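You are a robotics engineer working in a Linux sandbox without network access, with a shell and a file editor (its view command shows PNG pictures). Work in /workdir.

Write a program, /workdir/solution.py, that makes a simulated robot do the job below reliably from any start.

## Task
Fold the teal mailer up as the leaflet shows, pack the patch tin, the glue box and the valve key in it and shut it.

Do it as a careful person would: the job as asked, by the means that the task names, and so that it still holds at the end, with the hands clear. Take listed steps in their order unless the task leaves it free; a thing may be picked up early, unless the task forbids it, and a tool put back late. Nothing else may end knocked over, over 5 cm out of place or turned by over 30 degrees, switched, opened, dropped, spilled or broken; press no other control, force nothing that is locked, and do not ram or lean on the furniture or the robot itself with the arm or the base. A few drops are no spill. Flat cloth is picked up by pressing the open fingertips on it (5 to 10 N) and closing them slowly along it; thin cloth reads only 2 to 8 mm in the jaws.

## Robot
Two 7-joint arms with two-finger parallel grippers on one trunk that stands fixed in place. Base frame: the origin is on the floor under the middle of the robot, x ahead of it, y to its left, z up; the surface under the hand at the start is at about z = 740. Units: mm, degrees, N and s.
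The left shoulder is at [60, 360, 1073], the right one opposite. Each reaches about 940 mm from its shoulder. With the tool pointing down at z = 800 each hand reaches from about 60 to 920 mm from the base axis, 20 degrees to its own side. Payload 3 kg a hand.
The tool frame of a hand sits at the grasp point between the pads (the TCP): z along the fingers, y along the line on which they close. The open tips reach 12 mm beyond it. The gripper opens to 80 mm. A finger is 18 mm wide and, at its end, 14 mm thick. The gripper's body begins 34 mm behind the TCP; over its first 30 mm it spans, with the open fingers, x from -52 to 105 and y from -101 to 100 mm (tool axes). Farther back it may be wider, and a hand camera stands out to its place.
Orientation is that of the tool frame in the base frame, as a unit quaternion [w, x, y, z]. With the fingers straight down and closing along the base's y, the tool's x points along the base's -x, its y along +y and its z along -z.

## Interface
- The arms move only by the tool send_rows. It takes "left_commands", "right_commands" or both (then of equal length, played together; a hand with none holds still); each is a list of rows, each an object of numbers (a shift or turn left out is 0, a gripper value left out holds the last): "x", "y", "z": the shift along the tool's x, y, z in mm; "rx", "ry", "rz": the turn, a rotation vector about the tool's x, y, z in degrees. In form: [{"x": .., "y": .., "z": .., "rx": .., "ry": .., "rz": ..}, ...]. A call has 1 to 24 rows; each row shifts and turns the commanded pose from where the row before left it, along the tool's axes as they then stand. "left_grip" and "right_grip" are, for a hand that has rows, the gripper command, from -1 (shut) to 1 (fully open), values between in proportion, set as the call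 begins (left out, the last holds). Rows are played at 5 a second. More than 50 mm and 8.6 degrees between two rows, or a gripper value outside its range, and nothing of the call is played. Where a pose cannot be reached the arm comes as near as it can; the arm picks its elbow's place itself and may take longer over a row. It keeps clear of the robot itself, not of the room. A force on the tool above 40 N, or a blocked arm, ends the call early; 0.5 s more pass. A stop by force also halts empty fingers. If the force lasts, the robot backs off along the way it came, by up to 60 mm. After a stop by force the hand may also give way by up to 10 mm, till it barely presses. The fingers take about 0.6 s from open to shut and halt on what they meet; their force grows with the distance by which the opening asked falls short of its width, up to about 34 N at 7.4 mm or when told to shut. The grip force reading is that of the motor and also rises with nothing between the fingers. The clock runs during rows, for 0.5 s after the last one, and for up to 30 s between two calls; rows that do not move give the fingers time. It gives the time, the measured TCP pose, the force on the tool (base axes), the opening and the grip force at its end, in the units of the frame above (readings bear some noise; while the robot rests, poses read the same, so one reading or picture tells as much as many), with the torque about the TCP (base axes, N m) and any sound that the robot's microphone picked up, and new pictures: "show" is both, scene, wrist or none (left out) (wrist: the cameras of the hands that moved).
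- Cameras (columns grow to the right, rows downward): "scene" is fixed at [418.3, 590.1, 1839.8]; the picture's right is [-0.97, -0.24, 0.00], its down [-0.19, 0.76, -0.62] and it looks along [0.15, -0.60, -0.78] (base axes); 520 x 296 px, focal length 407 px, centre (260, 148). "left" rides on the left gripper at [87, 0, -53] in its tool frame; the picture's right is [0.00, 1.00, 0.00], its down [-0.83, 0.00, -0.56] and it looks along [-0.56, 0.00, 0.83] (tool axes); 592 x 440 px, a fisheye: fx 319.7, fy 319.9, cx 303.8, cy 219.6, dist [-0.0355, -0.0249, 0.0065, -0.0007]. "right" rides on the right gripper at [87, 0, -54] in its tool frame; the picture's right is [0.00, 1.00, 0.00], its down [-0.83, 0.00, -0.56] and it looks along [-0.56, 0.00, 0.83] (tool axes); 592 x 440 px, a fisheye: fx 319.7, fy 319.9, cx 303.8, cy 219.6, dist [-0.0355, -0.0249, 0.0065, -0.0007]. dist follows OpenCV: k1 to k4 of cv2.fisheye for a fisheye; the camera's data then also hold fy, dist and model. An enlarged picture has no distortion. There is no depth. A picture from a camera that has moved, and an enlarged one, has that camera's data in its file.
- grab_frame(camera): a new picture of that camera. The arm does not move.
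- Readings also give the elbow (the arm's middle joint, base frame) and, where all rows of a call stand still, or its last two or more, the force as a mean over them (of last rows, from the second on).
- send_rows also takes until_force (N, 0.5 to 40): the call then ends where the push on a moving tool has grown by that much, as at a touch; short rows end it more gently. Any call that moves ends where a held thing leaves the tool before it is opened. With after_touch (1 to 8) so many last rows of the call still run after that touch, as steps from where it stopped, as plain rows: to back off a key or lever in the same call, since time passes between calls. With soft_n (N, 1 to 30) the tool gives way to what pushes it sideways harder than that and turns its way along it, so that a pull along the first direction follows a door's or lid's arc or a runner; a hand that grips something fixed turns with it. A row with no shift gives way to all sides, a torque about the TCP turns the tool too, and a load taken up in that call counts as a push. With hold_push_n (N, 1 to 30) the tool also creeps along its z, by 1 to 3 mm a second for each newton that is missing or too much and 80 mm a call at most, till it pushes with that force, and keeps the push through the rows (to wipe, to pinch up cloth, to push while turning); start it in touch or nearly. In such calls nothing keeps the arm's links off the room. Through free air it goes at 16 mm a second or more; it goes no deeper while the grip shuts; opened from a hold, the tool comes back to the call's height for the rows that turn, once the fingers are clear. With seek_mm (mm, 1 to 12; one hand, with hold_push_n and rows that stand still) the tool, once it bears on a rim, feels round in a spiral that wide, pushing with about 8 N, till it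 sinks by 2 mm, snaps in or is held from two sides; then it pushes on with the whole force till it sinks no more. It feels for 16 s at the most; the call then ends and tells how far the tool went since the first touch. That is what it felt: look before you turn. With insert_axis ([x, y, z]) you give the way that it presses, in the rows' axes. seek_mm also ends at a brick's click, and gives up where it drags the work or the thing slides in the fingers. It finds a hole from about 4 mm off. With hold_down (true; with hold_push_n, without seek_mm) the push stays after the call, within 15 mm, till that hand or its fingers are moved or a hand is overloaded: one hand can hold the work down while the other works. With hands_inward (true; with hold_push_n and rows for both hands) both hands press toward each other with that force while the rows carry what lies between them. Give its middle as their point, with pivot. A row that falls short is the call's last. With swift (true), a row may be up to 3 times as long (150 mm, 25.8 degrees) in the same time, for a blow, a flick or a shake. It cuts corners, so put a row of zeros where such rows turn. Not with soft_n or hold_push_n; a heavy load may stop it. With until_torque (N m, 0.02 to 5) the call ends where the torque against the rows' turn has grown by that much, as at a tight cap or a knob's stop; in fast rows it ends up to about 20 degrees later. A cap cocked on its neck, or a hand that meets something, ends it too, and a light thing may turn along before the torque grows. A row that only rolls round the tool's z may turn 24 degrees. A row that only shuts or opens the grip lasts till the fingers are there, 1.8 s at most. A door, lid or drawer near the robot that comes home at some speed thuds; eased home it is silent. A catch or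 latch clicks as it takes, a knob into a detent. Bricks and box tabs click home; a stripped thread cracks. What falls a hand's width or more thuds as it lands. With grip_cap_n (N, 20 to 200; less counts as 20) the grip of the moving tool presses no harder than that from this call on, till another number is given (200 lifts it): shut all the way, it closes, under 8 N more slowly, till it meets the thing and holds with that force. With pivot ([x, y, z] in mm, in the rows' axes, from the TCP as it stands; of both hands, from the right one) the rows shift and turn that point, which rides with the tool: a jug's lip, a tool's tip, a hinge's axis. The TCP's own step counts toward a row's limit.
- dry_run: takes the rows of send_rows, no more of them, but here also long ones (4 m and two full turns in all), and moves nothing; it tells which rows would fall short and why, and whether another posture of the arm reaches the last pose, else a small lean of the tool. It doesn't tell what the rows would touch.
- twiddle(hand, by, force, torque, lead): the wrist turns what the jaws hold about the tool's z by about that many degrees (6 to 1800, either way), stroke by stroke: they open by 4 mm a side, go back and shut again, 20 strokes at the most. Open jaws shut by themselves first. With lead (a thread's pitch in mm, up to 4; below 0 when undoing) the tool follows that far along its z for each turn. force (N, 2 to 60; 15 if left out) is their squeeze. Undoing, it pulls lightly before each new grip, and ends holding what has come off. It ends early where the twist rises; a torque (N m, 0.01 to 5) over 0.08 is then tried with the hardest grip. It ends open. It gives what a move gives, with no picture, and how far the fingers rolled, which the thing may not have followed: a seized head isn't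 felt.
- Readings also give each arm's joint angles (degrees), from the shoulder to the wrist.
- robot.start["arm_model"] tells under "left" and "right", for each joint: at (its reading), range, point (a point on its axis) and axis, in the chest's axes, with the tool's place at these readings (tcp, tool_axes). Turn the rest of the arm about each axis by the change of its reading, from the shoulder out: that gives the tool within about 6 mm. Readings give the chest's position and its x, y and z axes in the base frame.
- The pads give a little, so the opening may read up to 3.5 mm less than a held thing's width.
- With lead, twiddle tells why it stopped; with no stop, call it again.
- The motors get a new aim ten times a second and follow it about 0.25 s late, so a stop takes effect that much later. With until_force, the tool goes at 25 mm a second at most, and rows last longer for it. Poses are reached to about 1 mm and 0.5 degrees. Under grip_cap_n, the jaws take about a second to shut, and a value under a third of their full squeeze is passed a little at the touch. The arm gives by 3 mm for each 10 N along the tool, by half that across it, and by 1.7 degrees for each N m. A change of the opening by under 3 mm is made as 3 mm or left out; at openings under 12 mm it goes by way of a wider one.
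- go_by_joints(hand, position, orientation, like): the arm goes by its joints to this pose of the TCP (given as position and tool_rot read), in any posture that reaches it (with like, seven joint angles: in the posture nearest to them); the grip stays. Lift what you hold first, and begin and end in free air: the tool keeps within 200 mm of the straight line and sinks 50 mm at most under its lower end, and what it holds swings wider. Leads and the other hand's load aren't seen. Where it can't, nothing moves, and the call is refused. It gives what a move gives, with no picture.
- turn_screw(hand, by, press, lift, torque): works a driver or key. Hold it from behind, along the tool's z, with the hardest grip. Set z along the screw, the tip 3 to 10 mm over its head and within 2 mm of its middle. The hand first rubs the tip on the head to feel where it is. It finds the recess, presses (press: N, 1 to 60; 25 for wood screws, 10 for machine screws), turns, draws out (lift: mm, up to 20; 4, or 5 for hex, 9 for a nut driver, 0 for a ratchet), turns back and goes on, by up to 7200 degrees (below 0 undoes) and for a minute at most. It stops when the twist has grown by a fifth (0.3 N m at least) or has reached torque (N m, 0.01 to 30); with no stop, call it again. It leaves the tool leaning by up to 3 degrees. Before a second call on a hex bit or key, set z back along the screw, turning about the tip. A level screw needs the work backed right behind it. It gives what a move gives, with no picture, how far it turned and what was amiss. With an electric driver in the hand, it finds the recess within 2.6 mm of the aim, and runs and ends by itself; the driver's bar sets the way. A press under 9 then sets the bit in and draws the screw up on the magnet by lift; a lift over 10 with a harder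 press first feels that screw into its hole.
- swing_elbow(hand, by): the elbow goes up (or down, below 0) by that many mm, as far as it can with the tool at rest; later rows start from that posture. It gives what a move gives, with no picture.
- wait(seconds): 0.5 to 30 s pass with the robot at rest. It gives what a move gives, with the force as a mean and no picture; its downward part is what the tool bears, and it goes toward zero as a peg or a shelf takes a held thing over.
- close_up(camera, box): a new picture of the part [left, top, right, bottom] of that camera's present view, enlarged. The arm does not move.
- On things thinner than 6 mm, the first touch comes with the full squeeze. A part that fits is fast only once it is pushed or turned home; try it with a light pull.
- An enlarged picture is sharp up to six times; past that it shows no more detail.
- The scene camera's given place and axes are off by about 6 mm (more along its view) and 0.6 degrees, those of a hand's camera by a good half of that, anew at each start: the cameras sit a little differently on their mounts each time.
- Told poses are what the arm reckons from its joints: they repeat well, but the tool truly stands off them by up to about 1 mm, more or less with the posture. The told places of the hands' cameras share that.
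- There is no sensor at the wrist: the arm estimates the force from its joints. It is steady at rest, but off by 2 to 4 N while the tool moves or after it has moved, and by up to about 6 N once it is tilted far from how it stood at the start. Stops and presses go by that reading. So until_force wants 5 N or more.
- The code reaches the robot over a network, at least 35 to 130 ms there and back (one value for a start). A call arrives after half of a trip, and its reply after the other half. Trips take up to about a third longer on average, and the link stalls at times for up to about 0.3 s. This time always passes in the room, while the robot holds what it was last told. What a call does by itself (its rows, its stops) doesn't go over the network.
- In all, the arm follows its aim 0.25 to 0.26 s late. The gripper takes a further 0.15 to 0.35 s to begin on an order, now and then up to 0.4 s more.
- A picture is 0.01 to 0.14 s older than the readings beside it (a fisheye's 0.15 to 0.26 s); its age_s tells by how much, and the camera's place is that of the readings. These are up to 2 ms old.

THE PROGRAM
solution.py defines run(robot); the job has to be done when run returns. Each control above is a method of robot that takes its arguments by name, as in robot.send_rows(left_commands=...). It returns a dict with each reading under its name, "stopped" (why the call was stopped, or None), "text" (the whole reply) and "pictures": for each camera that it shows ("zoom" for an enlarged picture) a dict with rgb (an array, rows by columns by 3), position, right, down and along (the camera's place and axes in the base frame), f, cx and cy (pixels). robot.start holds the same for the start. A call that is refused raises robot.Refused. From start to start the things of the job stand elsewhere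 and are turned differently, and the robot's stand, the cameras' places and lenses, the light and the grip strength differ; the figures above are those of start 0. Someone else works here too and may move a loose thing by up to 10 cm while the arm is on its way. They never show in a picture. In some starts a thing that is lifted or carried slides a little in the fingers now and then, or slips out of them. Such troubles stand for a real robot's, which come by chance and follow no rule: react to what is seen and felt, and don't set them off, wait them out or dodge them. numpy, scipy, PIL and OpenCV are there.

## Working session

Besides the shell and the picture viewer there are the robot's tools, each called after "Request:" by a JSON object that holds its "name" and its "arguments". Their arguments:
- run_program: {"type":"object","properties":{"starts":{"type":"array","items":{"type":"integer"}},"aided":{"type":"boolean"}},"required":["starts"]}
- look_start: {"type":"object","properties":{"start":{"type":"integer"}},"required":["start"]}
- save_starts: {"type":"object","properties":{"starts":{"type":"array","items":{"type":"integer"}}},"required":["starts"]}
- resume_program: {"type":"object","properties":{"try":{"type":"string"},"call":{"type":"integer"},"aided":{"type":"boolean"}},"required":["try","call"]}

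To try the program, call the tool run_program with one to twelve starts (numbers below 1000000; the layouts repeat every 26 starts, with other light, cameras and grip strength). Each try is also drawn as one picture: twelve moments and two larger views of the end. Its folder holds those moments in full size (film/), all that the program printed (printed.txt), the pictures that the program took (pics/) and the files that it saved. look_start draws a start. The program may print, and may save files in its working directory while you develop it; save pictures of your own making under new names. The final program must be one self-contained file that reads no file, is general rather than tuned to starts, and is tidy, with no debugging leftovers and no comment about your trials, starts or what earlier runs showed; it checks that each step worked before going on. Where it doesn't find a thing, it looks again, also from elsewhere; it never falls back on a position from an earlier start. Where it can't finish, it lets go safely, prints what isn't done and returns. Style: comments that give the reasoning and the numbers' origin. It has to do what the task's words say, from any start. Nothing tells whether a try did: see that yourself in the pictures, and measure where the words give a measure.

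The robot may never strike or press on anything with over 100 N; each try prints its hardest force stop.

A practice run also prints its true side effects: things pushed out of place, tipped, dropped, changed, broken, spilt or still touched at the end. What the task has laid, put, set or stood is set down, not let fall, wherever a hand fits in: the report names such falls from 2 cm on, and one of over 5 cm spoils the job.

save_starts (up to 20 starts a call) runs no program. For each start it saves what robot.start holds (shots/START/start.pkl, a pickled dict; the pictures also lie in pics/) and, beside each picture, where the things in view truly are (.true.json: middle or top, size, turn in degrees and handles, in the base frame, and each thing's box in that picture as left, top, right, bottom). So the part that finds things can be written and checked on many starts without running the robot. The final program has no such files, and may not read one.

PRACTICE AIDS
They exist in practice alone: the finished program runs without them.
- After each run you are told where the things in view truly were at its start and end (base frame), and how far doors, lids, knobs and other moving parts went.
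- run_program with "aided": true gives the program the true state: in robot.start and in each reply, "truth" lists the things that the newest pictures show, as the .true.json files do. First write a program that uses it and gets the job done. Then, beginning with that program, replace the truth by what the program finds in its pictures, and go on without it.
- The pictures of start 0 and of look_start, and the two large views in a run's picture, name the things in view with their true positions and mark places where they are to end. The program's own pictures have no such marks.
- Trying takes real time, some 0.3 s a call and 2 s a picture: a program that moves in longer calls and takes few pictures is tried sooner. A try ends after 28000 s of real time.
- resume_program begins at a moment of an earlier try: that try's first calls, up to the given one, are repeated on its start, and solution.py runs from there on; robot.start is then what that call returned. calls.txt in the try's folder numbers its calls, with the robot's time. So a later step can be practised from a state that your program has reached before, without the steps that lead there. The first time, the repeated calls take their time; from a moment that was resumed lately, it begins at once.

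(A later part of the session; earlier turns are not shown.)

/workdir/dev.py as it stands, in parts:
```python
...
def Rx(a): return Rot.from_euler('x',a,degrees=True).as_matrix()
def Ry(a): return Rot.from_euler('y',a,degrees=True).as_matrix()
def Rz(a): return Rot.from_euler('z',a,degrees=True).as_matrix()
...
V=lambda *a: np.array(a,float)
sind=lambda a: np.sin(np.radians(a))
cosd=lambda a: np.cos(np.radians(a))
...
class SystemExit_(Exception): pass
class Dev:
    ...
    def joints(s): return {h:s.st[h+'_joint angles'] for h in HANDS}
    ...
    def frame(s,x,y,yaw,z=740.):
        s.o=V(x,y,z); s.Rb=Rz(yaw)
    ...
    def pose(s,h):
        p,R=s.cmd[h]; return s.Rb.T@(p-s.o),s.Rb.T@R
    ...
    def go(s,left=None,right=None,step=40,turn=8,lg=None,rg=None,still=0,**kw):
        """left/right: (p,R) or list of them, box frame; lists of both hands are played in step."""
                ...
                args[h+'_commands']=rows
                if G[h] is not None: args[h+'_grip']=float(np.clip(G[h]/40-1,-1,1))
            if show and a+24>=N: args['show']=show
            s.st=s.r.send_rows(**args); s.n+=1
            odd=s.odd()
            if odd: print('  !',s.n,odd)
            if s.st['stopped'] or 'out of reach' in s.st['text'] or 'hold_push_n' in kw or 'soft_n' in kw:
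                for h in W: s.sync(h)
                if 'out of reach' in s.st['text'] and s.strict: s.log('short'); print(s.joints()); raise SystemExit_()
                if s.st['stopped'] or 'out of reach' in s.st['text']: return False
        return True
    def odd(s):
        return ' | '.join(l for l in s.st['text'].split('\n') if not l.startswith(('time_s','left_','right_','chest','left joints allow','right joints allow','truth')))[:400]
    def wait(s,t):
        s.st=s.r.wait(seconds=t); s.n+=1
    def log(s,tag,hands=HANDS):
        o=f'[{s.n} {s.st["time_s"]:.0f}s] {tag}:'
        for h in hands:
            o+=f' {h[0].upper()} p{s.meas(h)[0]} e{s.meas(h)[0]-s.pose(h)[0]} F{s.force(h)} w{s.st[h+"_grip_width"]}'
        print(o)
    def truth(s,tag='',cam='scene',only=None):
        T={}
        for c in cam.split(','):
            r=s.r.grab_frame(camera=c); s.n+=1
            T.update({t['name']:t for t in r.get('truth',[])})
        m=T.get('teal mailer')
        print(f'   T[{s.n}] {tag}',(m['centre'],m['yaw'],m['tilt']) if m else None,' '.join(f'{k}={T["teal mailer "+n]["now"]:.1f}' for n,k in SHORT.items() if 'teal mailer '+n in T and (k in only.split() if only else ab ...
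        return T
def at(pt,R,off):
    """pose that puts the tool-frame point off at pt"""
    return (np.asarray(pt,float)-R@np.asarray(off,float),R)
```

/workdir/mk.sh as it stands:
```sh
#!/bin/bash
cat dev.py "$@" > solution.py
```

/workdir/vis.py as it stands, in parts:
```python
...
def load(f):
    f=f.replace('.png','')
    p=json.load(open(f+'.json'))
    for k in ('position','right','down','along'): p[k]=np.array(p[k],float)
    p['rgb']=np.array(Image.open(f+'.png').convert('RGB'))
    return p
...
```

```bash
cd /workdir; cat > kin.py <<'EOF'
import numpy as np, pickle
from scipy.spatial.transform import Rotation as Rot
from dev import *
_s=pickle.load(open('/workdir/shots/7/start.pkl','rb')); AM=_s['arm_model']; CH=V(0,0,1073)
def rod(a,t):
    K=np.array([[0,-a[2],a[1]],[a[2],0,-a[0]],[-a[1],a[0],0]]); return np.eye(3)+np.sin(t)*K+(1-np.cos(t))*K@K
def fk(h,q):
    m=AM[h]; R=np.eye(3); t=np.zeros(3); P=[];A=[]
    for i in range(7):
        p=V(*m['point'][i]); a=V(*m['axis'][i]); a/=np.linalg.norm(a)
        P.append(R@p+t+CH); A.append(R@a)
        r=rod(a,np.radians(q[i]-m['at'][i])); t=t+R@(p-r@p); R=R@r
    return R@V(*m['tcp'])+t+CH, R@np.array(m['tool_axes']).T, np.array(P), np.array(A)
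def ik(h,p,R,q0,null=None,n=200):
    q=np.array(q0,float); lim=np.array(AM[h]['range'])
    for it in range(n):
        pc,Rc,P,A=fk(h,q)
        e=np.r_[(p-pc)/300,Rot.from_matrix(R@Rc.T).as_rotvec()]
        J=np.r_[np.cross(A,pc-P).T/300,A.T]
        Ji=J.T@np.linalg.inv(J@J.T+1e-4*np.eye(6))
        dq=Ji@e
        if null is not None and it<n-20:
            dq+=(np.eye(7)-Ji@J)@np.radians(null-q)*.3
        dq*=min(1,.3/max(1e-9,abs(dq).max()))
        q=np.clip(q+np.degrees(dq),lim[:,0]+2,lim[:,1]-2)
        if np.linalg.norm(e)<1e-4 and abs(dq).max()<1e-3: break
    return q,np.linalg.norm(e)
def caps(h,q):
    p,R,P,A=fk(h,q); E,W=P[3],P[4]; f=A[4]*np.sign(A[4]@(W-E))
    z=R[:,2]; j7=p-z*((p-W)@z)
    return {'upper':(P[0],P[2],60),'elbow':(E-A[3]*60,E+A[3]*60,60),'fore':(W-f*384,W-f*200,60),'fore2':(W-f*200,W,55),
     'w6':(W-A[5]*60,W+A[5]*60,55),'l7':(j7-z*50,p-z*100,45),
     'hand':(p-z*62-R[:,1]*75,p-z*62+R[:,1]*75,30),'cam':(p-z*55+R[:,0]*40,p-z*55+R[:,0]*87,22)}
def segd(a,b,c,d):
    t=np.linspace(0,1,25)[:,None]; X=a+(b-a)*t; u=d-c
    s=np.clip((X-c)@u/(u@u),0,1)[:,None]; return np.linalg.norm(X-c-s*u,axis=1).min()
def clear(ql,qr,k=3):
    L,Rr=caps('left',ql),caps('right',qr)
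    return sorted((round(segd(*a[:2],*b[:2])-a[2]-b[2]),i,j) for i,a in L.items() for j,b in Rr.items())[:k]
QL=V(20,0,0,125,0,55,20); QR=V(20,0,0,125,0,55,20)
if __name__=='__main__':
    import json
    for s in json.load(open('runs/019_start16/stops.json')):
        ql,qr=s['left_joint angles'],s['right_joint angles']
        print(fk('left',ql)[0]-s['left_position'],fk('right',qr)[0]-s['right_position'],clear(ql,qr,4),s['left_ft_force'])
    o=V(579.7,-29.1,740)
    def t(pl,RL,pr,RR):
        ql,el=ik('left',o+pl,RL,QL,QL); qr,er=ik('right',o+pr,RR,QR,QR); print(ql,qr,round(el,3),round(er,3),clear(ql,qr))
    t(V(30,-20,60),Rx(-10)@Ry(8)@Rz(-180)@D,V(-130,-30,60),D)
    t(V(5,45,15),Rx(-20)@Rz(-90)@D,V(-15,-35,15),Ry(-3)@Rz(90)@D)
    t(V(130,-10,15),Rx(-25)@Ry(10)@Rz(-180)@D,V(-15,-35,15),Ry(-3)@Rz(90)@D)
    t(V(0,60,15),Rx(-15)@D,V(0,-150,15),D)
EOF
python3 kin.py
```

```text
[ 0.8 -0.   0.1] [-0.4 -0.4 -0.3] [(6, 'cam', 'hand'), (14, 'fore2', 'hand'), (14, 'w6', 'hand'), (26, 'cam', 'l7')] [-1.5, 0.7, 1.0]
[ 0.2 -0.1  0.2] [ 0.4 -0.3 -0.2] [(24, 'hand', 'l7'), (26, 'hand', 'hand'), (56, 'l7', 'hand'), (62, 'hand', 'w6')] [-1.8, 8.4, -0.7]
[0.4 0.  0.3] [ 0.1 -0.3 -0.3] [(4, 'hand', 'hand'), (62, 'cam', 'cam'), (63, 'hand', 'l7'), (64, 'cam', 'hand')] [-2.1, -0.2, 0.8]
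[-0.4  0.5 -0.6] [-1.2  0.6  0. ] [(14, 'hand', 'hand'), (27, 'hand', 'cam'), (45, 'l7', 'hand'), (48, 'hand', 'l7')] [2.2, 7.6, -1.9]
[ 78.6  69.3 -61.7  87.6  76.3  72.7 117. ] [ 35.4  21.4   2.  138.   -2.   20.7  39.1] 1.055 0.0 [(-53, 'fore2', 'l7'), (-2, 'fore', 'l7'), (-2, 'fore', 'w6')]
[ -4.5  49.6  33.6 113.3 -20.5  17.  -53.2] [ 14.3  38.6  14.4 117.8 -26.   23.9 -40.8] 0.0 0.0 [(27, 'l7', 'l7'), (34, 'hand', 'l7'), (41, 'hand', 'hand')]
[ 49.   73.5 -40.2  61.3  73.6  69.3 117. ] [ 14.3  38.6  14.4 117.8 -26.   23.9 -40.8] 0.988 0.0 [(-27, 'hand', 'hand'), (22, 'fore2', 'l7'), (25, 'w6', 'l7')]
[ 16.9  41.1  14.3 115.1  12.7  18.2  15.4] [ 19.3  33.9  -0.1 124.6   0.1  21.5  19.1] 0.0 0.0 [(20, 'hand', 'hand'), (80, 'hand', 'l7'), (90, 'l7', 'hand')]
```

```bash
cd /workdir; cat > e4.py <<'EOF'
def run(robot):
    d=Dev(robot); d.frame(579.7,-29.1,-1.3)
    RL=Ry(15)@Rz(-180)@D; tipL=V(8.8,0,12.2)
    d.go(left=(V(30,100,200),Rz(-90)@D),right=(V(-200,-200,200),D),lg=80,rg=0)
    d.go(left=at((30,0,30),RL,tipL))
    d.go(left=at((30,0,6),RL,tipL),step=8)
    d.go(left=at((30,0,-2),RL,tipL),step=2,still=2); d.log('hold')
    d.go(left=at((-80,0,-2),RL,tipL),step=8,still=2); d.log('drag'); T=d.truth('','left,scene')
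    c=T['teal mailer']['centre']; d.frame(c[0],c[1],-1.3)
    p,R=d.pose('left'); d.go(left=(p-V(0,0,5),R),step=2,still=2); d.log('hold')
    RR=Ry(-35)@D; v=-25
    def P(a,back=0):
        e=V(-cosd(a),0,sind(a)); n=V(-sind(a),0,-cosd(a)); h=V(-51.5,v,1.5)
        if a<=55: return at(h+57*e+(1.5+back)*n,RR,(-8.8,0,-3))
        return at(h+42*e+(1.5+back)*n,RR,(-8.8,0,12.2))
    d.go(right=(P(0,10)[0]+V(-30,0,60),RR)); d.go(right=(P(0,10)[0]+V(-30,0,0),RR)); d.go(right=P(0,10),step=10)
    a=0
    for top in (20,35,50,65,80,95,110,125,140):
        d.go(right=[P(x) for x in range(a,top+1,5)],still=2); d.log(top,['right']); d.truth('','right','F')
        a=max(0,top-50)
        d.go(right=[P(x) for x in range(top,a-1,-5)]+[P(a,8)],still=2); d.truth('rest','right','F')
    d.wait(20); d.truth('rest20','right','F')
    d.wait(30); d.truth('rest50','right','F')
EOF
./mk.sh e4.py
```

```text
(no output)
```

Request:
{"name": "run_program", "arguments": {"starts": [7], "aided": true}}

```text
start 7: the program ran to its end; ended at 128 s after 51 calls; force stops 6, the hardest at 58 N; side effects: none; picture: runs/020_start7/film.png
truly, at the start (base frame, mm): teal mailer middle [580.0, -29.0, 742.0], turned -91.0 degrees; patch tin middle [483.0, 162.0, 748.0], turned 170.0 degrees; teal mailer inside top [584.0, -29.0, 743.0], turned -91.0 degrees; glue box middle [481.0, -317.0, 748.0], turned 36.0 degrees; valve key middle [596.0, -383.0, 748.0], turned -120.0 degrees; teal mailer left front ear middle [503.0, 80.0, 742.0], turned to 0.0 degrees (shut 90.0, open 0.0); teal mailer left outer wall middle [582.0, 88.0, 742.0], turned to 0.0 degrees (shut 90.0, open 0.0); teal mailer left wall top middle [583.0, 121.0, 742.0], turned to -0.0 degrees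 (shut 90.0, open 0.0); teal mailer left inner wall middle [584.0, 152.0, 742.0], turned to -0.0 degrees (shut 90.0, open 0.0); teal mailer front wall middle [500.0, -27.0, 742.0], turned to -0.0 degrees (shut 90.0, open 0.0); teal mailer left back ear middle [661.0, 77.0, 741.0], turned to 0.0 degrees (shut 90.0, open 0.0); teal mailer right inner wall middle [576.0, -210.0, 742.0], turned to -0.0 degrees (shut 90.0, open 0.0); teal mailer back wall middle [661.0, -31.0, 741.0], turned to -0.0 degrees (shut 90.0, open 0.0); teal mailer right wall top middle [577.0, -179.0, 742.0], turned to -0.0 degrees (shut 90.0, open 0.0); teal mailer left lid wing middle [742.0, 66.0, 741.0], turned to 0.0 degrees (shut 90.0, open 0.0); teal mailer right outer wall middle [577.0, -147.0, 742.0], turned to 0.0 degrees (shut 90.0, open 0.0)
truly, at the end (base frame, mm): teal mailer middle [517.0, -26.0, 742.0], turned -92.0 degrees; patch tin middle [446.0, 166.0, 748.0], turned 165.0 degrees; teal mailer inside top [521.0, -26.0, 743.0], turned -92.0 degrees; glue box middle [481.0, -317.0, 748.0], turned 36.0 degrees; valve key middle [596.0, -383.0, 748.0], turned -120.0 degrees; teal mailer front wall middle [437.0, -23.0, 742.0], turned to 1.0 degrees (shut 90.0, open 0.0); teal mailer right front ear middle [435.0, -131.0, 742.0], turned to 0.0 degrees (shut 90.0, open 0.0); teal mailer back wall middle [598.0, -28.0, 742.0], turned to -0.0 degrees (shut 90.0, open 0.0); teal mailer right outer wall middle [514.0, -143.0, 742.0], turned to 0.0 degrees (shut 90.0, open 0.0); teal mailer left outer wall middle [521.0, 92.0, 742.0], turned to 0.2 degrees (shut 90.0, open 0.0); teal mailer left front ear middle [441.0, 84.0, 742.0], turned to 0.0 degrees (shut 90.0, open 0.0);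 teal mailer right back ear middle [593.0, -135.0, 742.0], turned to 0.0 degrees (shut 90.0, open 0.0); teal mailer left back ear middle [599.0, 79.0, 742.0], turned to 0.0 degrees (shut 90.0, open 0.0); teal mailer right wall top middle [513.0, -176.0, 742.0], turned to -0.0 degrees (shut 90.0, open 0.0); teal mailer left wall top middle [522.0, 124.0, 742.0], turned to -0.0 degrees (shut 90.0, open 0.0); teal mailer lid middle [677.0, -30.0, 742.0], turned to 0.0 degrees (shut 90.0, open 0.0)
truly, parts that move: teal mailer left front ear turns from 90 (shut) to 0 (open) degrees: 0 at the start, 0 to 0 on the way, 0 at the end; teal mailer left outer wall turns from 90 (shut) to 0 (open) degrees: 0 at the start, 0 to 0.3 on the way, 0.2 at the end; teal mailer left wall top turns from 90 (shut) to 0 (open) degrees: -0 at the start, -0 to -0 on the way, -0 at the end; teal mailer left inner wall turns from 90 (shut) to 0 (open) degrees: -0 at the start, -0 to -0 on the way, -0 at the end; teal mailer front wall turns from 90 (shut) to 0 (open) degrees: -0 at the start, -0 to 14.7 on the way, 1 at the end; teal mailer left back ear turns from 90 (shut) to 0 (open) degrees: 0 at the start, 0 to 0 on the way, 0 at the end; teal mailer right inner wall turns from 90 (shut) to 0 (open) degrees: -0 at the start, -0 to -0 on the way, -0 at the end; teal mailer back wall turns from 90 (shut) to 0 (open) degrees: -0 at the start, -0 to 2.9 on the way, -0 at the end
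0, 0) F=1.0
  ! 20 stops so far: 4, the hardest at 58 N | stopped in row 2 (right hand): the force on the tool passed its limit at 58 N (the readings are from after the stop); the commanded pose is now the measured one
[20 31s] 50: R p[-110.9  -23.7   11.3] e[0. 0. 0.] F[-1.3  0.4 -0.8] w0.0
   T[21]  ([516.0, -26.0, 742.0], -92.0, 0) F=1.0
  ! 22 stops so far: 5, the hardest at 58 N | stopped in row 12 (right hand): the force on the tool passed its limit at 56 N (the readings are from after the stop); the commanded pose is now the measured one
   T[23] rest ([516.0, -26.0, 742.0], -92.0, 0) F=1.0
  ! 24 stops so far: 6, the hardest at 58 N | stopped in row 3 (right hand): the force on the tool passed its limit at 52 N (the readings are from after the stop); the commanded pose is now the measured one
[24 35s] 65: R p[-111.5  -25.6   10.6] e[0. 0. 0.] F[-0.6 -0.7 -0.5] w0.0
   T[25]  ([516.0, -26.0, 742.0], -92.0, 0) F=1.0
  ! 26 stops so far: 6, the hardest at 58 N
   T[27] rest ([516.0, -26.0, 742.0], -92.0, 0) F=1.0
  ! 28 stops so far: 6, the hardest at 58 N
[28 42s] 80: R p[-74.4 -24.1  46.8] e[ 0.1  0.9 -0.7] F[-0.9 -0.1  0.1] w0.0
   T[29]  ([516.0, -26.0, 742.0], -92.0, 0) F=1.0
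  ! 30 stops so far: 6, the hardest at 58 N
   T[31] rest ([516.0, -26.0, 742.0], -92.0, 0) F=1.0
  ! 32 stops so far: 6, the hardest at 58 N
[32 50s] 95: R p[-63.5 -24.5  47.5] e[ 0.1  0.5 -0.9] F[-0.6 -1.   0.6] w0.0
   T[33]  ([516.0, -26.0, 742.0], -92.0, 0) F=1.0
  ! 34 stops so far: 6, the hardest at 58 N
   T[35] rest ([516.0, -26.0, 742.0], -92.0, 0) F=1.0
  ! 36 stops so far: 6, the hardest at 58 N
[36 58s] 110: R p[-52.6 -24.2  45.6] e[ 0.2  0.8 -0.8] F[-1.2 -1.3  0.2] w0.0
   T[37]  ([516.0, -26.0, 742.0], -92.0, 0) F=1.0
  ! 38 stops so far: 6, the hardest at 58 N
   T[39] rest ([516.0, -26.0, 742.0], -92.0, 0) F=1.0
  ! 40 stops so far: 6, the hardest at 58 N
[40 65s] 125: R p[-45.7 -22.3  44.4] e[-2.9  2.7  2.7] F[-11.4  -1.1   8.9] w0.0
   T[41]  ([517.0, -26.0, 741.0], -92.0, 0) F=1.0
  ! 42 stops so far: 6, the hardest at 58 N
   T[43] rest ([517.0, -26.0, 742.0], -92.0, 0) F=1.0
  ! 44 stops so far: 6, the hardest at 58 N
[44 73s] 140: R p[-39.8 -21.   44.7] e[-5.3  4.  10.1] F[-22.1  -2.8  23.1] w0.0
   T[45]  ([519.0, -25.0, 741.0], -92.0, 0) F=1.0
  ! 46 stops so far: 6, the hardest at 58 N
   T[47] rest ([517.0, -26.0, 742.0], -92.0, 0) F=1.0
   T[49] rest20 ([517.0, -26.0, 742.0], -92.0, 0) F=1.0
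   T[51] rest50 ([517.0, -26.0, 742.0], -92.0, 0) F=1.0
```

```bash
cd /workdir; head -c 1500 runs/020_start7/printed.txt
```

```text
[4 9s] hold: L p[25.  -0.5 17. ] e[ 0.4 -0.5  4.9] F[-2.6  1.1  8.7] w80.0 R p[-199.8 -200.6  199.8] e[ 0.2 -0.6 -0.2] F[ 1.4 -0.7  1.8] w0.0
[5 13s] drag: L p[-83.2  -0.3  17. ] e[ 2.1 -0.3  4.9] F[3.8 0.2 8.6] w80.0 R p[-199.7 -200.6  199.7] e[ 0.3 -0.6 -0.3] F[0.9 0.2 1.4] w0.0
   T[7]  ([506.0, -28.0, 741.0], -93.0, 0) 
[8 15s] hold: L p[-9.5  0.3 16.8] e[ 2.1 -0.3  9.7] F[-0.5  5.5 21.6] w80.0 R p[-126.5 -199.7  200.2] e[-0.2 -0.3  0.2] F[0.9 0.1 1.4] w0.0
  ! 12 stops so far: 1, the hardest at 54 N | stopped in row 3 (right hand): the force on the tool passed its limit at 54 N (the readings are from after the stop); the commanded pose is now the measured one
[12 22s] 20: R p[-118.6  -24.7  -18.2] e[0. 0. 0.] F[-0.8 -0.7 -1.4] w0.2
   T[13]  ([506.0, -28.0, 741.0], -93.0, 0) F=0.0
  ! 14 stops so far: 2, the hardest at 54 N | stopped in row 7 (right hand): the force on the tool passed its limit at 40 N (the readings are from after the stop); the commanded pose is now the measured one
   T[15] rest ([508.0, -28.0, 741.0], -93.0, 0) F=1.3
  ! 16 stops so far: 2, the hardest at 54 N
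[16 27s] 35: R p[-106.1  -25.7   24.5] e[-1.6 -0.7 -1. ] F[-6.2 -3.  -1.9] w0.2
   T[17]  ([519.0, -26.0, 744.0], -91.0, 3) F=14.7
  ! 18 stops so far: 3, the hardest at 54 N | stopped in row 9 (right hand): the force on the tool passed its limit at 49 N (the readings are from after the stop); the commanded pose is now the measured one
   T[19] rest ([516.0, -26.0, 742.0], -92.0, 0) F=1.0
  ! 20
```

View /workdir/runs/020_start7/film.png

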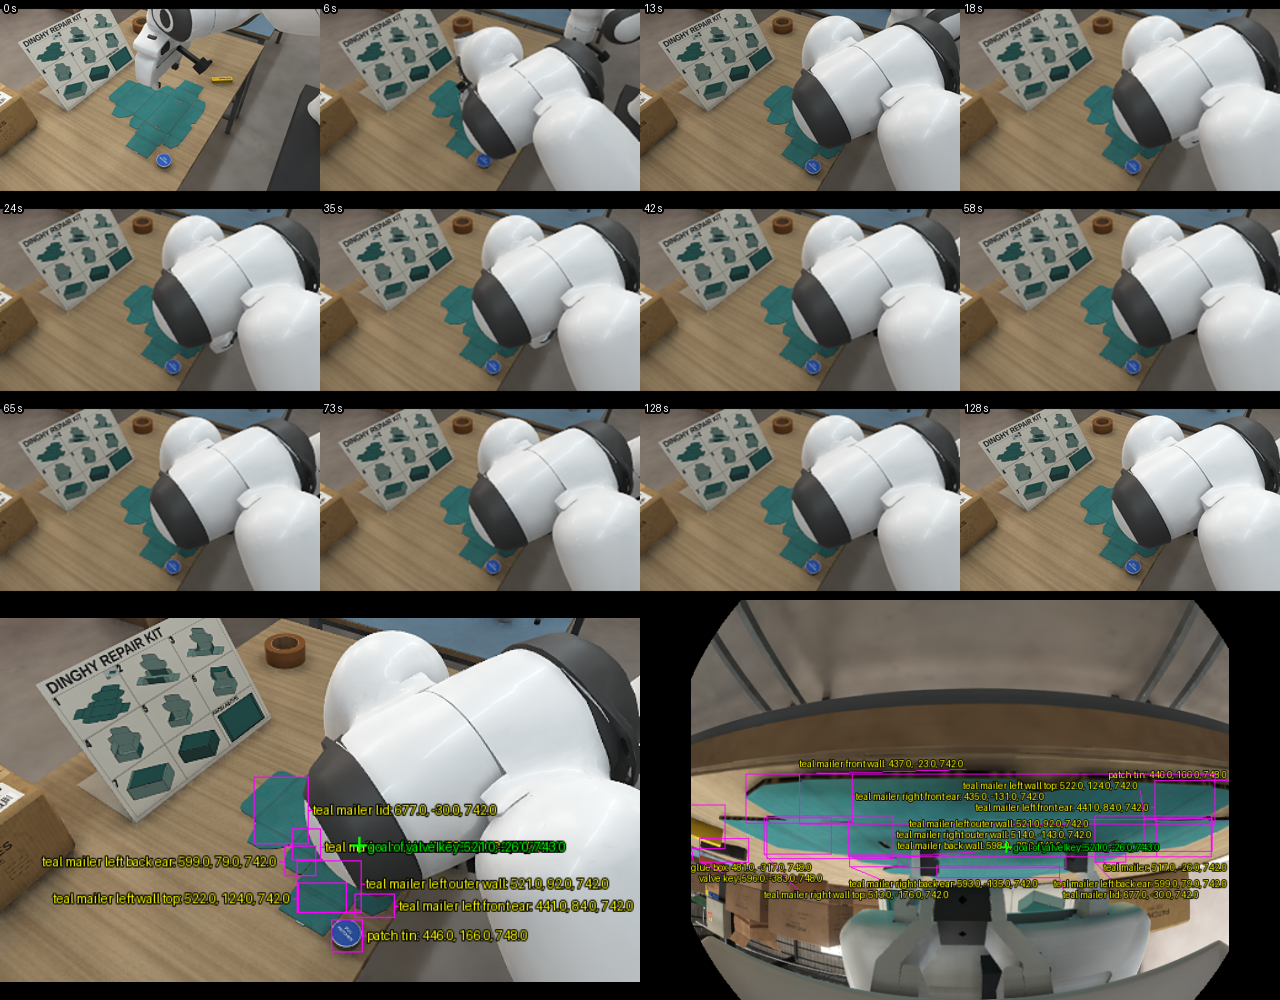

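```bash
cd /workdir; python3 - <<'EOF'
s=open('dev.py').read()
s=s.replace("if 'out of reach' in s.st['text'] and s.strict:","if ('out of reach' in s.st['text'] or s.st['stopped'] and 'until_force' not in kw) and s.strict:")
s=s.replace("'right joints allow','truth')","'right joints allow','truth','stops so far')")
open('dev.py','w').write(s)
s=open('e4.py').read()
a=s.index("    d.go(left=at((30,0,30)"); b=s.index("    RR=")
s=s[:a]+"""    for k in range(4):
        dx=468-d.o[0]
        d.go(left=at((30,0,12),RL,tipL))
        d.go(left=at((30,0,6),RL,tipL),step=8)
        if abs(dx)<6: break
        d.go(left=at((30,0,-5+k),RL,tipL),step=2,still=2); d.log('hold',['left'])
        d.go(left=at((30+dx,0,-5+k),RL,tipL),step=3); d.log('drag',['left'])
        d.go(left=at((30+dx,0,12),RL,tipL)); T=d.truth('','left')
        c=T['teal mailer']['centre']; d.frame(c[0],c[1],T['teal mailer']['yaw']+90)
    d.go(left=at((30,0,-8),RL,tipL),step=2,still=2); d.log('hold')
"""+s[b:]
open('e4.py','w').write(s)
EOF
./mk.sh e4.py
```

```text
(no output)
```

Request:
{"name": "run_program", "arguments": {"starts": [7], "aided": true}}

```text
start 7: the program ran to its end; ended at 149 s after 60 calls; force stops 0; side effects: rk box is still touched; rk box front is still touched; picture: runs/021_start7/film.png
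truly, at the start (base frame, mm): teal mailer middle [580.0, -29.0, 742.0], turned -91.0 degrees; patch tin middle [483.0, 162.0, 748.0], turned 170.0 degrees; teal mailer inside top [584.0, -29.0, 743.0], turned -91.0 degrees; glue box middle [481.0, -317.0, 748.0], turned 36.0 degrees; valve key middle [596.0, -383.0, 748.0], turned -120.0 degrees; teal mailer left front ear middle [503.0, 80.0, 742.0], turned to 0.0 degrees (shut 90.0, open 0.0); teal mailer left outer wall middle [582.0, 88.0, 742.0], turned to 0.0 degrees (shut 90.0, open 0.0); teal mailer left wall top middle [583.0, 121.0, 742.0], turned to -0.0 degrees (shut 90.0, open 0.0); teal mailer left inner wall middle [584.0, 152.0, 742.0], turned to -0.0 degrees (shut 90.0, open 0.0); teal mailer front wall middle [500.0, -27.0, 742.0], turned to -0.0 degrees (shut 90.0, open 0.0); teal mailer left back ear middle [661.0, 77.0, 741.0], turned to 0.0 degrees (shut 90.0, open 0.0); teal mailer right inner wall middle [576.0, -210.0, 742.0], turned to -0.0 degrees (shut 90.0, open 0.0); teal mailer back wall middle [661.0, -31.0, 741.0], turned to -0.0 degrees (shut 90.0, open 0.0); teal mailer right wall top middle [577.0, -179.0, 742.0], turned to -0.0 degrees (shut 90.0, open 0.0); teal mailer left lid wing middle [742.0, 66.0, 741.0], turned to 0.0 degrees (shut 90.0, open 0.0); teal mailer right outer wall middle [577.0, -147.0, 742.0], turned to 0.0 degrees (shut 90.0, open 0.0)
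truly, at the end (base frame, mm): teal mailer middle [475.0, -29.0, 741.0], turned -94.0 degrees; patch tin middle [414.0, 169.0, 748.0], turned 164.0 degrees; teal mailer inside top [479.0, -29.0, 743.0], turned -94.0 degrees; glue box middle [481.0, -317.0, 748.0], turned 36.0 degrees; valve key middle [596.0, -383.0, 748.0], turned -120.0 degrees; teal mailer front wall middle [416.0, -25.0, 769.0], turned to 75.0 degrees (shut 90.0, open 0.0); teal mailer back wall middle [556.0, -34.0, 742.0], turned to 0.1 degrees (shut 90.0, open 0.0); teal mailer right front ear middle [409.0, -132.0, 768.0], turned to -0.5 degrees (shut 90.0, open 0.0); teal mailer right back ear middle [547.0, -141.0, 742.0], turned to 0.0 degrees (shut 90.0, open 0.0); teal mailer left back ear middle [561.0, 73.0, 742.0], turned to 0.0 degrees (shut 90.0, open 0.0); teal mailer right outer wall middle [467.0, -146.0, 742.0], turned to 0.1 degrees (shut 90.0, open 0.0); teal mailer left outer wall middle [483.0, 88.0, 742.0], turned to 0.1 degrees (shut 90.0, open 0.0); teal mailer left front ear middle [424.0, 82.0, 768.0], turned to -0.5 degrees (shut 90.0, open 0.0); teal mailer lid middle [634.0, -40.0, 742.0], turned to -0.0 degrees (shut 90.0, open 0.0); teal mailer right wall top middle [465.0, -179.0, 742.0], turned to -0.0 degrees (shut 90.0, open 0.0); teal mailer left wall top middle [485.0, 120.0, 742.0], turned to -0.0 degrees (shut 90.0, open 0.0)
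truly, parts that move: teal mailer left front ear turns from 90 (shut) to 0 (open) degrees: 0 at the start, -0.5 to 0 on the way, -0.5 at the end; teal mailer left outer wall turns from 90 (shut) to 0 (open) degrees: 0 at the start, 0 to 0.3 on the way, 0.1 at the end; teal mailer left wall top turns from 90 (shut) to 0 (open) degrees: -0 at the start, -0 to -0 on the way, -0 at the end; teal mailer left inner wall turns from 90 (shut) to 0 (open) degrees: -0 at the start, -0 to -0 on the way, -0 at the end; teal mailer front wall turns from 90 (shut) to 0 (open) degrees: -0 at the start, -0 to 134.5 on the way, 75 at the end; teal mailer left back ear turns from 90 (shut) to 0 (open) degrees: 0 at the start, 0 to 0 on the way, 0 at the end; teal mailer right inner wall turns from 90 (shut) to 0 (open) degrees: -0 at the start, -0 to -0 on the way, -0 at the end; teal mailer back wall turns from 90 (shut) to 0 (open) degrees: -0 at the start, -0 to 0.9 on the way, 0.1 at the end
[4 9s] hold: L p[26.  -0.3 16.9] e[ 1.4 -0.3  7.8] F[-4.7  4.3 17.3] w80.0
[6 18s] drag: L p[-79.4  -1.1  16.7] e[ 7.6 -1.1  7.6] F[ 6.8  0.6 18.5] w80.0
   T[8]  ([478.0, -27.0, 742.0], -94.0, 0) 
[11 23s] hold: L p[26.7 -0.4 16.8] e[ 2.  -0.4  6.7] F[-5.8  2.7 19.7] w80.0
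[12 24s] drag: L p[21.3 -0.8 17.1] e[ 6.7 -0.8  7. ] F[ 5.4  1.4 14.4] w80.0
   T[14]  ([472.0, -27.0, 742.0], -94.0, 0) 
[17 29s] hold: L p[26.2 -0.4 16.7] e[ 1.5 -0.4 10.6] F[-9.8  5.7 29. ] w80.0 R p[ -83.  -204.3  200. ] e[-0.2 -0.5  0. ] F[-0.2  0.9  1.5] w0.0
[21 36s] 20: R p[-112.   -25.8   11.1] e[-0.9 -0.8 -1. ] F[-3.4 -0.3 -4.2] w0.0
   T[22]  ([473.0, -28.0, 742.0], -94.0, 1) F=15.0
   T[24] rest ([473.0, -28.0, 741.0], -94.0, 0) F=1.3
[25 41s] 35: R p[-106.   -25.2   24.7] e[-1.5 -0.2 -0.8] F[-2.6 -0.5 -3.5] w0.0
   T[26]  ([474.0, -29.0, 742.0], -94.0, 0) F=30.3
   T[28] rest ([474.0, -29.0, 741.0], -94.0, 0) F=12.4
[29 48s] 50: R p[-96.5 -24.9  36.6] e[-1.7  0.1 -0.1] F[-6.7 -0.7 -1.2] w0.0
   T[30]  ([475.0, -29.0, 741.0], -94.0, 0) F=46.2
   T[32] rest ([475.0, -29.0, 741.0], -94.0, 0) F=21.2
[33 55s] 65: R p[-86.2 -25.1  43.3] e[-1.3 -0.1 -0.6] F[-3.5 -0.9 -2.6] w0.0
   T[34]  ([475.0, -29.0, 741.0], -94.0, 0) F=59.4
   T[36] rest ([475.0, -29.0, 741.0], -94.0, 0) F=28.5
[37 63s] 80: R p[-76.  -25.5  46.9] e[-1.5 -0.5 -0.6] F[-3.8 -1.2 -1.4] w0.0
   T[38]  ([475.0, -29.0, 741.0], -94.0, 0) F=73.9
   T[40] rest ([475.0, -29.0, 741.0], -94.0, 0) F=36.6
[41 70s] 95: R p[-64.5 -25.1  48.6] e[-1.  -0.1  0.2] F[-3.9  0.8 -0.6] w0.0
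   T[42]  ([475.0, -29.0, 741.0], -94.0, 0) F=89.3
   T[44] rest ([475.0, -29.0, 741.0], -94.0, 0) F=45.4
[45 78s] 110: R p[-53.6 -24.6  47.1] e[-0.9  0.4  0.7] F[-2.6  0.5  0.3] w0.0
   T[46]  ([475.0, -29.0, 741.0], -94.0, 0) F=104.4
   T[48] rest ([475.0, -29.0, 741.0], -94.0, 0) F=53.4
[49 86s] 125: R p[-44.  -24.7  42.3] e[-1.1  0.3  0.6] F[-3.6  0.2  2.6] w0.0
   T[50]  ([475.0, -29.0, 741.0], -94.0, 0) F=119.2
   T[52] rest ([475.0, -29.0, 741.0], -94.0, 0) F=62.2
[53 93s] 140: R p[-35.4 -24.5  36.1] e[-0.9  0.5  1.5] F[-1.5  0.7  3.8] w0.0
   T[54]  ([475.0, -29.0, 741.0], -94.0, 0) F=134.5
   T[56] rest ([475.0, -29.0, 741.0], -94.0, 0) F=75.0
   T[58] rest20 ([475.0, -29.0, 741.0], -94.0, 0) F=75.0
   T[60] rest50 ([475.0, -29.0, 741.0], -94.0, 0) F=75.0
```

```bash
cd /workdir; cat > e5.py <<'EOF'
def Ra(ax,a): return Rot.from_rotvec(np.radians(a)*np.asarray(ax,float)).as_matrix()
Z=V(0,0,1)
def pry(d,h,H,e,r,R0,tmax=33,only='',press=11):
    g=h[0]+'g'; sg=np.sign(R0[:,1]@e); ax=np.cross(e,Z); w0=74.; sB=r-w0-14
    def P(t,w,z): return at(H+sB*e+Z*z,Ra(ax,t)@R0,(0,-sg*(w/2+14),12.2))
    d.go(**{h:P(0,w0,70),g:80}); d.go(**{h:P(0,w0,7)},step=20)
    d.go(**{h:P(0,w0,3-press)},step=3,still=1); d.log('press',[h])
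    d.go(**{g:50},still=4,grip_cap_n=20); d.log('squeeze',[h]); w1=d.st[h+'_grip_width']
    path=[]
    for t in np.arange(3,tmax+.1,3):
        b=(r-sB)*0+(-sB); L=b*cosd(t)+np.sqrt(r*r-(b*sind(t))**2)
        path.append(P(t,L-14,3-press))
    for k in range(0,len(path),4):
        d.go(**{h:path[k:k+4]}); d.log(f'tilt',[h]); d.truth('',h,only)
    print('expected w',L-14)
    p,R=d.pose(h); d.go(**{h:(p+Z*press,R),g:80},still=3); d.go(**{h:(p+Z*70+e*10,R)}); d.go(**{h:P(0,w0,100)}); d.truth('rest',h,only)
def run(robot):
    d=Dev(robot); d.frame(579.7,-29.1,-1.3)
    d.go(left=(V(-60,330,250),D),right=(V(-80,-200,200),Rz(90)@D))
    pry(d,'right',V(-51.5,-35,0),V(-1,0,0),57,Rz(90)@D,only='F')
    d.go(right=(V(0,-170,120),D))
    pry(d,'right',V(-25,-149.5,0),V(0,-1,0),58,D,only='ro rt ri')
    d.go(right=(V(190,-30,120),Rz(90)@D))
    pry(d,'right',V(209,-30,0),V(1,0,0),49,Rz(90)@D,only='lid tuck',tmax=27)
EOF
./mk.sh e5.py
```

```text
(no output)
```

Request:
{"name": "run_program", "arguments": {"starts": [7], "aided": true}}

```text
start 7: the program crashed; ended at 9 s after 5 calls; force stops 1, the hardest at 40 N; side effects: none; picture: runs/022_start7/film.png
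truly, at the start (base frame, mm): teal mailer middle [580.0, -29.0, 742.0], turned -91.0 degrees; patch tin middle [483.0, 162.0, 748.0], turned 170.0 degrees; teal mailer inside top [584.0, -29.0, 743.0], turned -91.0 degrees; glue box middle [481.0, -317.0, 748.0], turned 36.0 degrees; valve key middle [596.0, -383.0, 748.0], turned -120.0 degrees; teal mailer left front ear middle [503.0, 80.0, 742.0], turned to 0.0 degrees (shut 90.0, open 0.0); teal mailer left outer wall middle [582.0, 88.0, 742.0], turned to 0.0 degrees (shut 90.0, open 0.0); teal mailer left wall top middle [583.0, 121.0, 742.0], turned to -0.0 degrees (shut 90.0, open 0.0); teal mailer left inner wall middle [584.0, 152.0, 742.0], turned to -0.0 degrees (shut 90.0, open 0.0); teal mailer front wall middle [500.0, -27.0, 742.0], turned to -0.0 degrees (shut 90.0, open 0.0); teal mailer left back ear middle [661.0, 77.0, 741.0], turned to 0.0 degrees (shut 90.0, open 0.0); teal mailer right inner wall middle [576.0, -210.0, 742.0], turned to -0.0 degrees (shut 90.0, open 0.0); teal mailer back wall middle [661.0, -31.0, 741.0], turned to -0.0 degrees (shut 90.0, open 0.0); teal mailer right wall top middle [577.0, -179.0, 742.0], turned to -0.0 degrees (shut 90.0, open 0.0); teal mailer left lid wing middle [742.0, 66.0, 741.0], turned to 0.0 degrees (shut 90.0, open 0.0); teal mailer right outer wall middle [577.0, -147.0, 742.0], turned to 0.0 degrees (shut 90.0, open 0.0)
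truly, at the end (base frame, mm): teal mailer middle [584.0, -28.0, 742.0], turned -91.0 degrees; patch tin middle [483.0, 162.0, 748.0], turned 170.0 degrees; teal mailer inside top [588.0, -28.0, 743.0], turned -91.0 degrees; glue box middle [481.0, -317.0, 748.0], turned 36.0 degrees; valve key middle [596.0, -383.0, 748.0], turned -120.0 degrees; teal mailer front wall middle [504.0, -27.0, 742.0], turned to 0.1 degrees (shut 90.0, open 0.0); teal mailer right front ear middle [503.0, -134.0, 742.0], turned to 0.0 degrees (shut 90.0, open 0.0); teal mailer right outer wall middle [582.0, -146.0, 742.0], turned to 0.0 degrees (shut 90.0, open 0.0); teal mailer right wall top middle [581.0, -178.0, 742.0], turned to -0.0 degrees (shut 90.0, open 0.0); teal mailer left front ear middle [507.0, 81.0, 742.0], turned to 0.0 degrees (shut 90.0, open 0.0); teal mailer back wall middle [665.0, -30.0, 742.0], turned to -0.0 degrees (shut 90.0, open 0.0); teal mailer right inner wall middle [580.0, -210.0, 742.0], turned to -0.0 degrees (shut 90.0, open 0.0); teal mailer left outer wall middle [587.0, 89.0, 742.0], turned to 0.0 degrees (shut 90.0, open 0.0); teal mailer right back ear middle [661.0, -137.0, 742.0], turned to 0.0 degrees (shut 90.0, open 0.0); teal mailer left wall top middle [587.0, 122.0, 742.0], turned to -0.0 degrees (shut 90.0, open 0.0); teal mailer left back ear middle [665.0, 77.0, 742.0], turned to 0.0 degrees (shut 90.0, open 0.0)
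truly, parts that move: teal mailer left front ear turns from 90 (shut) to 0 (open) degrees: 0 at the start, 0 to 0 on the way, 0 at the end; teal mailer left outer wall turns from 90 (shut) to 0 (open) degrees: 0 at the start, 0 to 0 on the way, 0 at the end; teal mailer left wall top turns from 90 (shut) to 0 (open) degrees: -0 at the start, -0 to -0 on the way, -0 at the end; teal mailer left inner wall turns from 90 (shut) to 0 (open) degrees: -0 at the start, -0 to -0 on the way, -0 at the end; teal mailer front wall turns from 90 (shut) to 0 (open) degrees: -0 at the start, -0 to 0.1 on the way, 0.1 at the end; teal mailer left back ear turns from 90 (shut) to 0 (open) degrees: 0 at the start, 0 to 0 on the way, 0 at the end; teal mailer right inner wall turns from 90 (shut) to 0 (open) degrees: -0 at the start, -0 to -0 on the way, -0 at the end; teal mailer back wall turns from 90 (shut) to 0 (open) degrees: -0 at the start, -0 to -0 on the way, -0 at the end
[4 8s] press: R p[-70.3 -34.3  13.9] e[1.2 0.7 9.7] F[-4.8 -2.5 22. ] w79.0
  ! 5 stopped in row 1 (right hand): the force on the tool passed its limit at 40 N (the readings are from after the stop); the commanded pose is now the measured one
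[5 9s] short: L p[-60.  329.6 250.8] e[ 0.  -0.4  0.8] F[-2.  -0.1  1.6] w80.0 R p[-68.8 -35.2  14.4] e[0. 0. 0.] F[-4.9 -2.7 22.3] w74.0
{'left': [14.4, -7.0, -7.3, 139.5, -1.0, 47.4, 6.7], 'right': [28.3, 33.0, 4.2, 127.5, -9.7, 18.6, -47.4]}
Traceback (most recent call last):
  File "solution.py", line 110, in run
    pry(d,'right',V(-51.5,-35,0),V(-1,0,0),57,Rz(90)@D,only='F')
    ~~~^^^^^^^^^^^^^^^^^^^^^^^^^^^^^^^^^^^^^^^^^^^^^^^^^^^^^^^^^
  File "solution.py", line 98, in pry
    d.go(**{g:50},still=4,grip_cap_n=20); d.log('squeeze',[h]); w1=d.st[h+'_grip_width']
    ~~~~^^^^^^^^^^^^^^^^^^^^^^^^^^^^^^^^
  File "solution.py", line 68, in go
    if ('out of reach' in s.st['text'] or s.st['stopped'] and 'until_force' not in kw) and s.strict: s.log('short'); print(s.joints()); raise SystemExit_()
                                                                                                                                        ^^^^^^^^^^^^^^^^^^^
<run_path>.SystemExit_
```

```bash
cd /workdir; python3 - <<'EOF'
s=open('dev.py').read()
s=s.replace("""w{s.st[h+"_grip_width"]}'""","""w{s.st[h+"_grip_width"]}/{s.st[h+"_grasp_force"]}'""")
s=s.replace("s.log('short'); print(s.joints()); raise SystemExit_()","s.log('short'); print(s.joints()); raise SystemExit_()")
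s+='''
def Ra(ax,a): return Rot.from_rotvec(np.radians(a)*np.asarray(ax,float)).as_matrix()
Z=V(0,0,1)
def run(robot):
    try: main(robot)
    except SystemExit_: print('ABORT')
'''
open('dev.py','w').write(s)
EOF
cat > e5.py <<'EOF'
def pry(d,h,H,e,r,R0,tmax=33,only='',press=8):
    g=h[0]+'g'; sg=np.sign(R0[:,1]@e); ax=np.cross(e,Z); w0=76.; sB=r-w0-14
    def P(t,w,z): return at(H+sB*e+Z*z,Ra(ax,t)@R0,(0,-sg*(w/2+14),12.2))
    def W(t): return -sB*cosd(t)+np.sqrt(r*r-(sB*sind(t))**2)-14
    d.go(**{h:P(0,w0,70),g:80}); d.go(**{h:P(0,w0,7)},step=20)
    d.go(**{h:P(0,w0,3-press)},step=3,still=1); d.log('press',[h])
    for w in (76.8,73.6,70.4):
        d.go(**{g:w},still=3); d.log(f'squeeze {w}',[h])
    for t in np.arange(6,tmax+.1,6):
        d.go(**{h:P(t,W(t),3-press)},turn=3); 
        if W(t)-w<5 and t<tmax: w-=3.2; d.go(**{g:w},still=3)
        d.log(f'tilt {t} {W(t):.1f} {w:.1f}',[h]); d.truth('',h,only)
    p,R=d.pose(h); d.go(**{h:(p+Z*press,R),g:80},still=3); d.go(**{h:(p+Z*70+e*10,R)}); d.go(**{h:P(0,w0,100)}); d.truth('rest',h,only)
def main(robot):
    d=Dev(robot); d.frame(579.7,-29.1,-1.3)
    d.go(left=(V(-60,330,250),D),right=(V(-80,-200,200),Rz(90)@D))
    pry(d,'right',V(-51.5,-35,0),V(-1,0,0),57,Rz(90)@D,only='F',tmax=30)
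    d.go(right=(V(0,-170,120),D))
    pry(d,'right',V(-25,-149.5,0),V(0,-1,0),58,D,only='ro rt ri',tmax=30)
EOF
./mk.sh e5.py
```

```text
(no output)
```

Request:
{"name": "run_program", "arguments": {"starts": [7], "aided": true}}

```text
start 7: the program ran to its end; ended at 12 s after 7 calls; force stops 1, the hardest at 40 N; side effects: rk box is still touched; picture: runs/023_start7/film.png
truly, at the start (base frame, mm): teal mailer middle [580.0, -29.0, 742.0], turned -91.0 degrees; patch tin middle [483.0, 162.0, 748.0], turned 170.0 degrees; teal mailer inside top [584.0, -29.0, 743.0], turned -91.0 degrees; glue box middle [481.0, -317.0, 748.0], turned 36.0 degrees; valve key middle [596.0, -383.0, 748.0], turned -120.0 degrees; teal mailer left front ear middle [503.0, 80.0, 742.0], turned to 0.0 degrees (shut 90.0, open 0.0); teal mailer left outer wall middle [582.0, 88.0, 742.0], turned to 0.0 degrees (shut 90.0, open 0.0); teal mailer left wall top middle [583.0, 121.0, 742.0], turned to -0.0 degrees (shut 90.0, open 0.0); teal mailer left inner wall middle [584.0, 152.0, 742.0], turned to -0.0 degrees (shut 90.0, open 0.0); teal mailer front wall middle [500.0, -27.0, 742.0], turned to -0.0 degrees (shut 90.0, open 0.0); teal mailer left back ear middle [661.0, 77.0, 741.0], turned to 0.0 degrees (shut 90.0, open 0.0); teal mailer right inner wall middle [576.0, -210.0, 742.0], turned to -0.0 degrees (shut 90.0, open 0.0); teal mailer back wall middle [661.0, -31.0, 741.0], turned to -0.0 degrees (shut 90.0, open 0.0); teal mailer right wall top middle [577.0, -179.0, 742.0], turned to -0.0 degrees (shut 90.0, open 0.0); teal mailer left lid wing middle [742.0, 66.0, 741.0], turned to 0.0 degrees (shut 90.0, open 0.0); teal mailer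 right outer wall middle [577.0, -147.0, 742.0], turned to 0.0 degrees (shut 90.0, open 0.0)
truly, at the end (base frame, mm): teal mailer middle [586.0, -29.0, 741.0], turned -91.0 degrees; patch tin middle [483.0, 162.0, 748.0], turned 170.0 degrees; teal mailer inside top [590.0, -29.0, 743.0], turned -91.0 degrees; glue box middle [481.0, -317.0, 748.0], turned 36.0 degrees; valve key middle [596.0, -383.0, 748.0], turned -120.0 degrees; teal mailer front wall middle [506.0, -27.0, 742.0], turned to 0.1 degrees (shut 90.0, open 0.0); teal mailer right front ear middle [505.0, -135.0, 742.0], turned to 0.0 degrees (shut 90.0, open 0.0); teal mailer right outer wall middle [584.0, -146.0, 742.0], turned to 0.0 degrees (shut 90.0, open 0.0); teal mailer right wall top middle [584.0, -179.0, 742.0], turned to -0.0 degrees (shut 90.0, open 0.0); teal mailer left front ear middle [509.0, 80.0, 742.0], turned to 0.0 degrees (shut 90.0, open 0.0); teal mailer back wall middle [667.0, -30.0, 741.0], turned to -0.0 degrees (shut 90.0, open 0.0); teal mailer right inner wall middle [583.0, -210.0, 742.0], turned to -0.0 degrees (shut 90.0, open 0.0); teal mailer left outer wall middle [588.0, 89.0, 742.0], turned to 0.0 degrees (shut 90.0, open 0.0); teal mailer right back ear middle [663.0, -137.0, 742.0], turned to 0.1 degrees (shut 90.0, open 0.0); teal mailer left wall top middle [589.0, 121.0, 742.0], turned to -0.0 degrees (shut 90.0, open 0.0); teal mailer left back ear middle [667.0, 77.0, 741.0], turned to 0.0 degrees (shut 90.0, open 0.0)
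truly, parts that move: teal mailer left front ear turns from 90 (shut) to 0 (open) degrees: 0 at the start, 0 to 0 on the way, 0 at the end; teal mailer left outer wall turns from 90 (shut) to 0 (open) degrees: 0 at the start, 0 to 0 on the way, 0 at the end; teal mailer left wall top turns from 90 (shut) to 0 (open) degrees: -0 at the start, -0 to -0 on the way, -0 at the end; teal mailer left inner wall turns from 90 (shut) to 0 (open) degrees: -0 at the start, -0 to -0 on the way, -0 at the end; teal mailer front wall turns from 90 (shut) to 0 (open) degrees: -0 at the start, -0 to 0.1 on the way, 0.1 at the end; teal mailer left back ear turns from 90 (shut) to 0 (open) degrees: 0 at the start, 0 to 0 on the way, 0 at the end; teal mailer right inner wall turns from 90 (shut) to 0 (open) degrees: -0 at the start, -0 to -0 on the way, -0 at the end; teal mailer back wall turns from 90 (shut) to 0 (open) degrees: -0 at the start, -0 to -0 on the way, -0 at the end
[4 8s] press: R p[-69.2 -34.8  14. ] e[1.3 0.2 6.8] F[-4.6 -2.1 15.9] w79.2/0.2
[5 9s] squeeze 76.8: R p[-69.2 -34.8  13.9] e[1.3 0.2 6.7] F[-4.5 -2.  16. ] w79.2/0.0
[6 11s] squeeze 73.6: R p[-69.2 -34.7  14.2] e[1.3 0.3 7. ] F[-3.  -0.2 16.3] w76.0/9.7
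  ! 7 stopped in row 1 (right hand): the force on the tool passed its limit at 40 N (the readings are from after the stop); the commanded pose is now the measured one
[7 12s] short: L p[-60.  329.5 250.8] e[ 0.  -0.5  0.8] F[-1.4 -0.1  1.2] w80.0/0.0 R p[-67.8 -34.7  14.5] e[0. 0. 0.] F[-3.1  0.1 17.1] w70.0/0.1
{'left': [14.4, -7.0, -7.3, 139.5, -1.0, 47.4, 6.7], 'right': [28.0, 33.1, 4.4, 127.1, -9.3, 19.1, -47.9]}
ABORT
```

```bash
cd /workdir; cat > e5.py <<'EOF'
def pry(d,h,H,e,r,R0,tmax=33,only='',press=10):
    g=h[0]+'g'; sg=np.sign(R0[:,1]@e); ax=np.cross(e,Z); w0=76.; sB=r-w0-14
    def P(t,w,z,s=0): return at(H+(sB+s)*e+Z*z,Ra(ax,t)@R0,(0,-sg*(w/2+14),12.2))
    def W(t): return -sB*cosd(t)+np.sqrt(r*r-(sB*sind(t))**2)-14
    d.go(**{h:P(0,w0,70,4),g:w0}); d.go(**{h:P(-2,w0,9,4)},step=20); d.go(**{h:P(-2,w0,4.3,4)},step=3)
    d.go(**{h:P(-2,w0,4.3,-3)},step=3); H=H-2*e; d.log('touch',[h])
    d.go(**{h:P(0,w0,3-press,-2)},step=3,still=1); d.log('press',[h])
    w=72
    d.go(**{g:w},still=3); d.log(f'squeeze {w}',[h])
    for t in np.arange(6,tmax+.1,6):
        d.go(**{h:P(t,W(t),3-press,-2)},turn=3); d.log(f'tilt {t} {W(t):.1f} {w:.1f}',[h]); d.truth('',h,only)
        if W(t+6)-w<2 and t<tmax: w-=3.2; d.go(**{g:w},still=3); d.log('sq',[h])
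    p,R=d.pose(h); d.go(**{h:(p+Z*press,R)}); d.go(**{g:80},still=3); d.go(**{h:(p+Z*70+e*10,R)}); d.go(**{h:P(0,w0,100)}); d.truth('rest',h,only)
def main(robot):
    d=Dev(robot); d.frame(579.7,-29.1,-1.3)
    d.go(left=(V(-60,330,250),D),right=(V(-80,-200,200),Rz(90)@D))
    pry(d,'right',V(-51.5,-35,0),V(-1,0,0),57,Rz(90)@D,only='F',tmax=30)
    d.go(right=(V(0,-170,120),D))
    pry(d,'right',V(-25,-149.5,0),V(0,-1,0),58,D,only='ro rt ri',tmax=30)
EOF
./mk.sh e5.py
```

```text
(no output)
```

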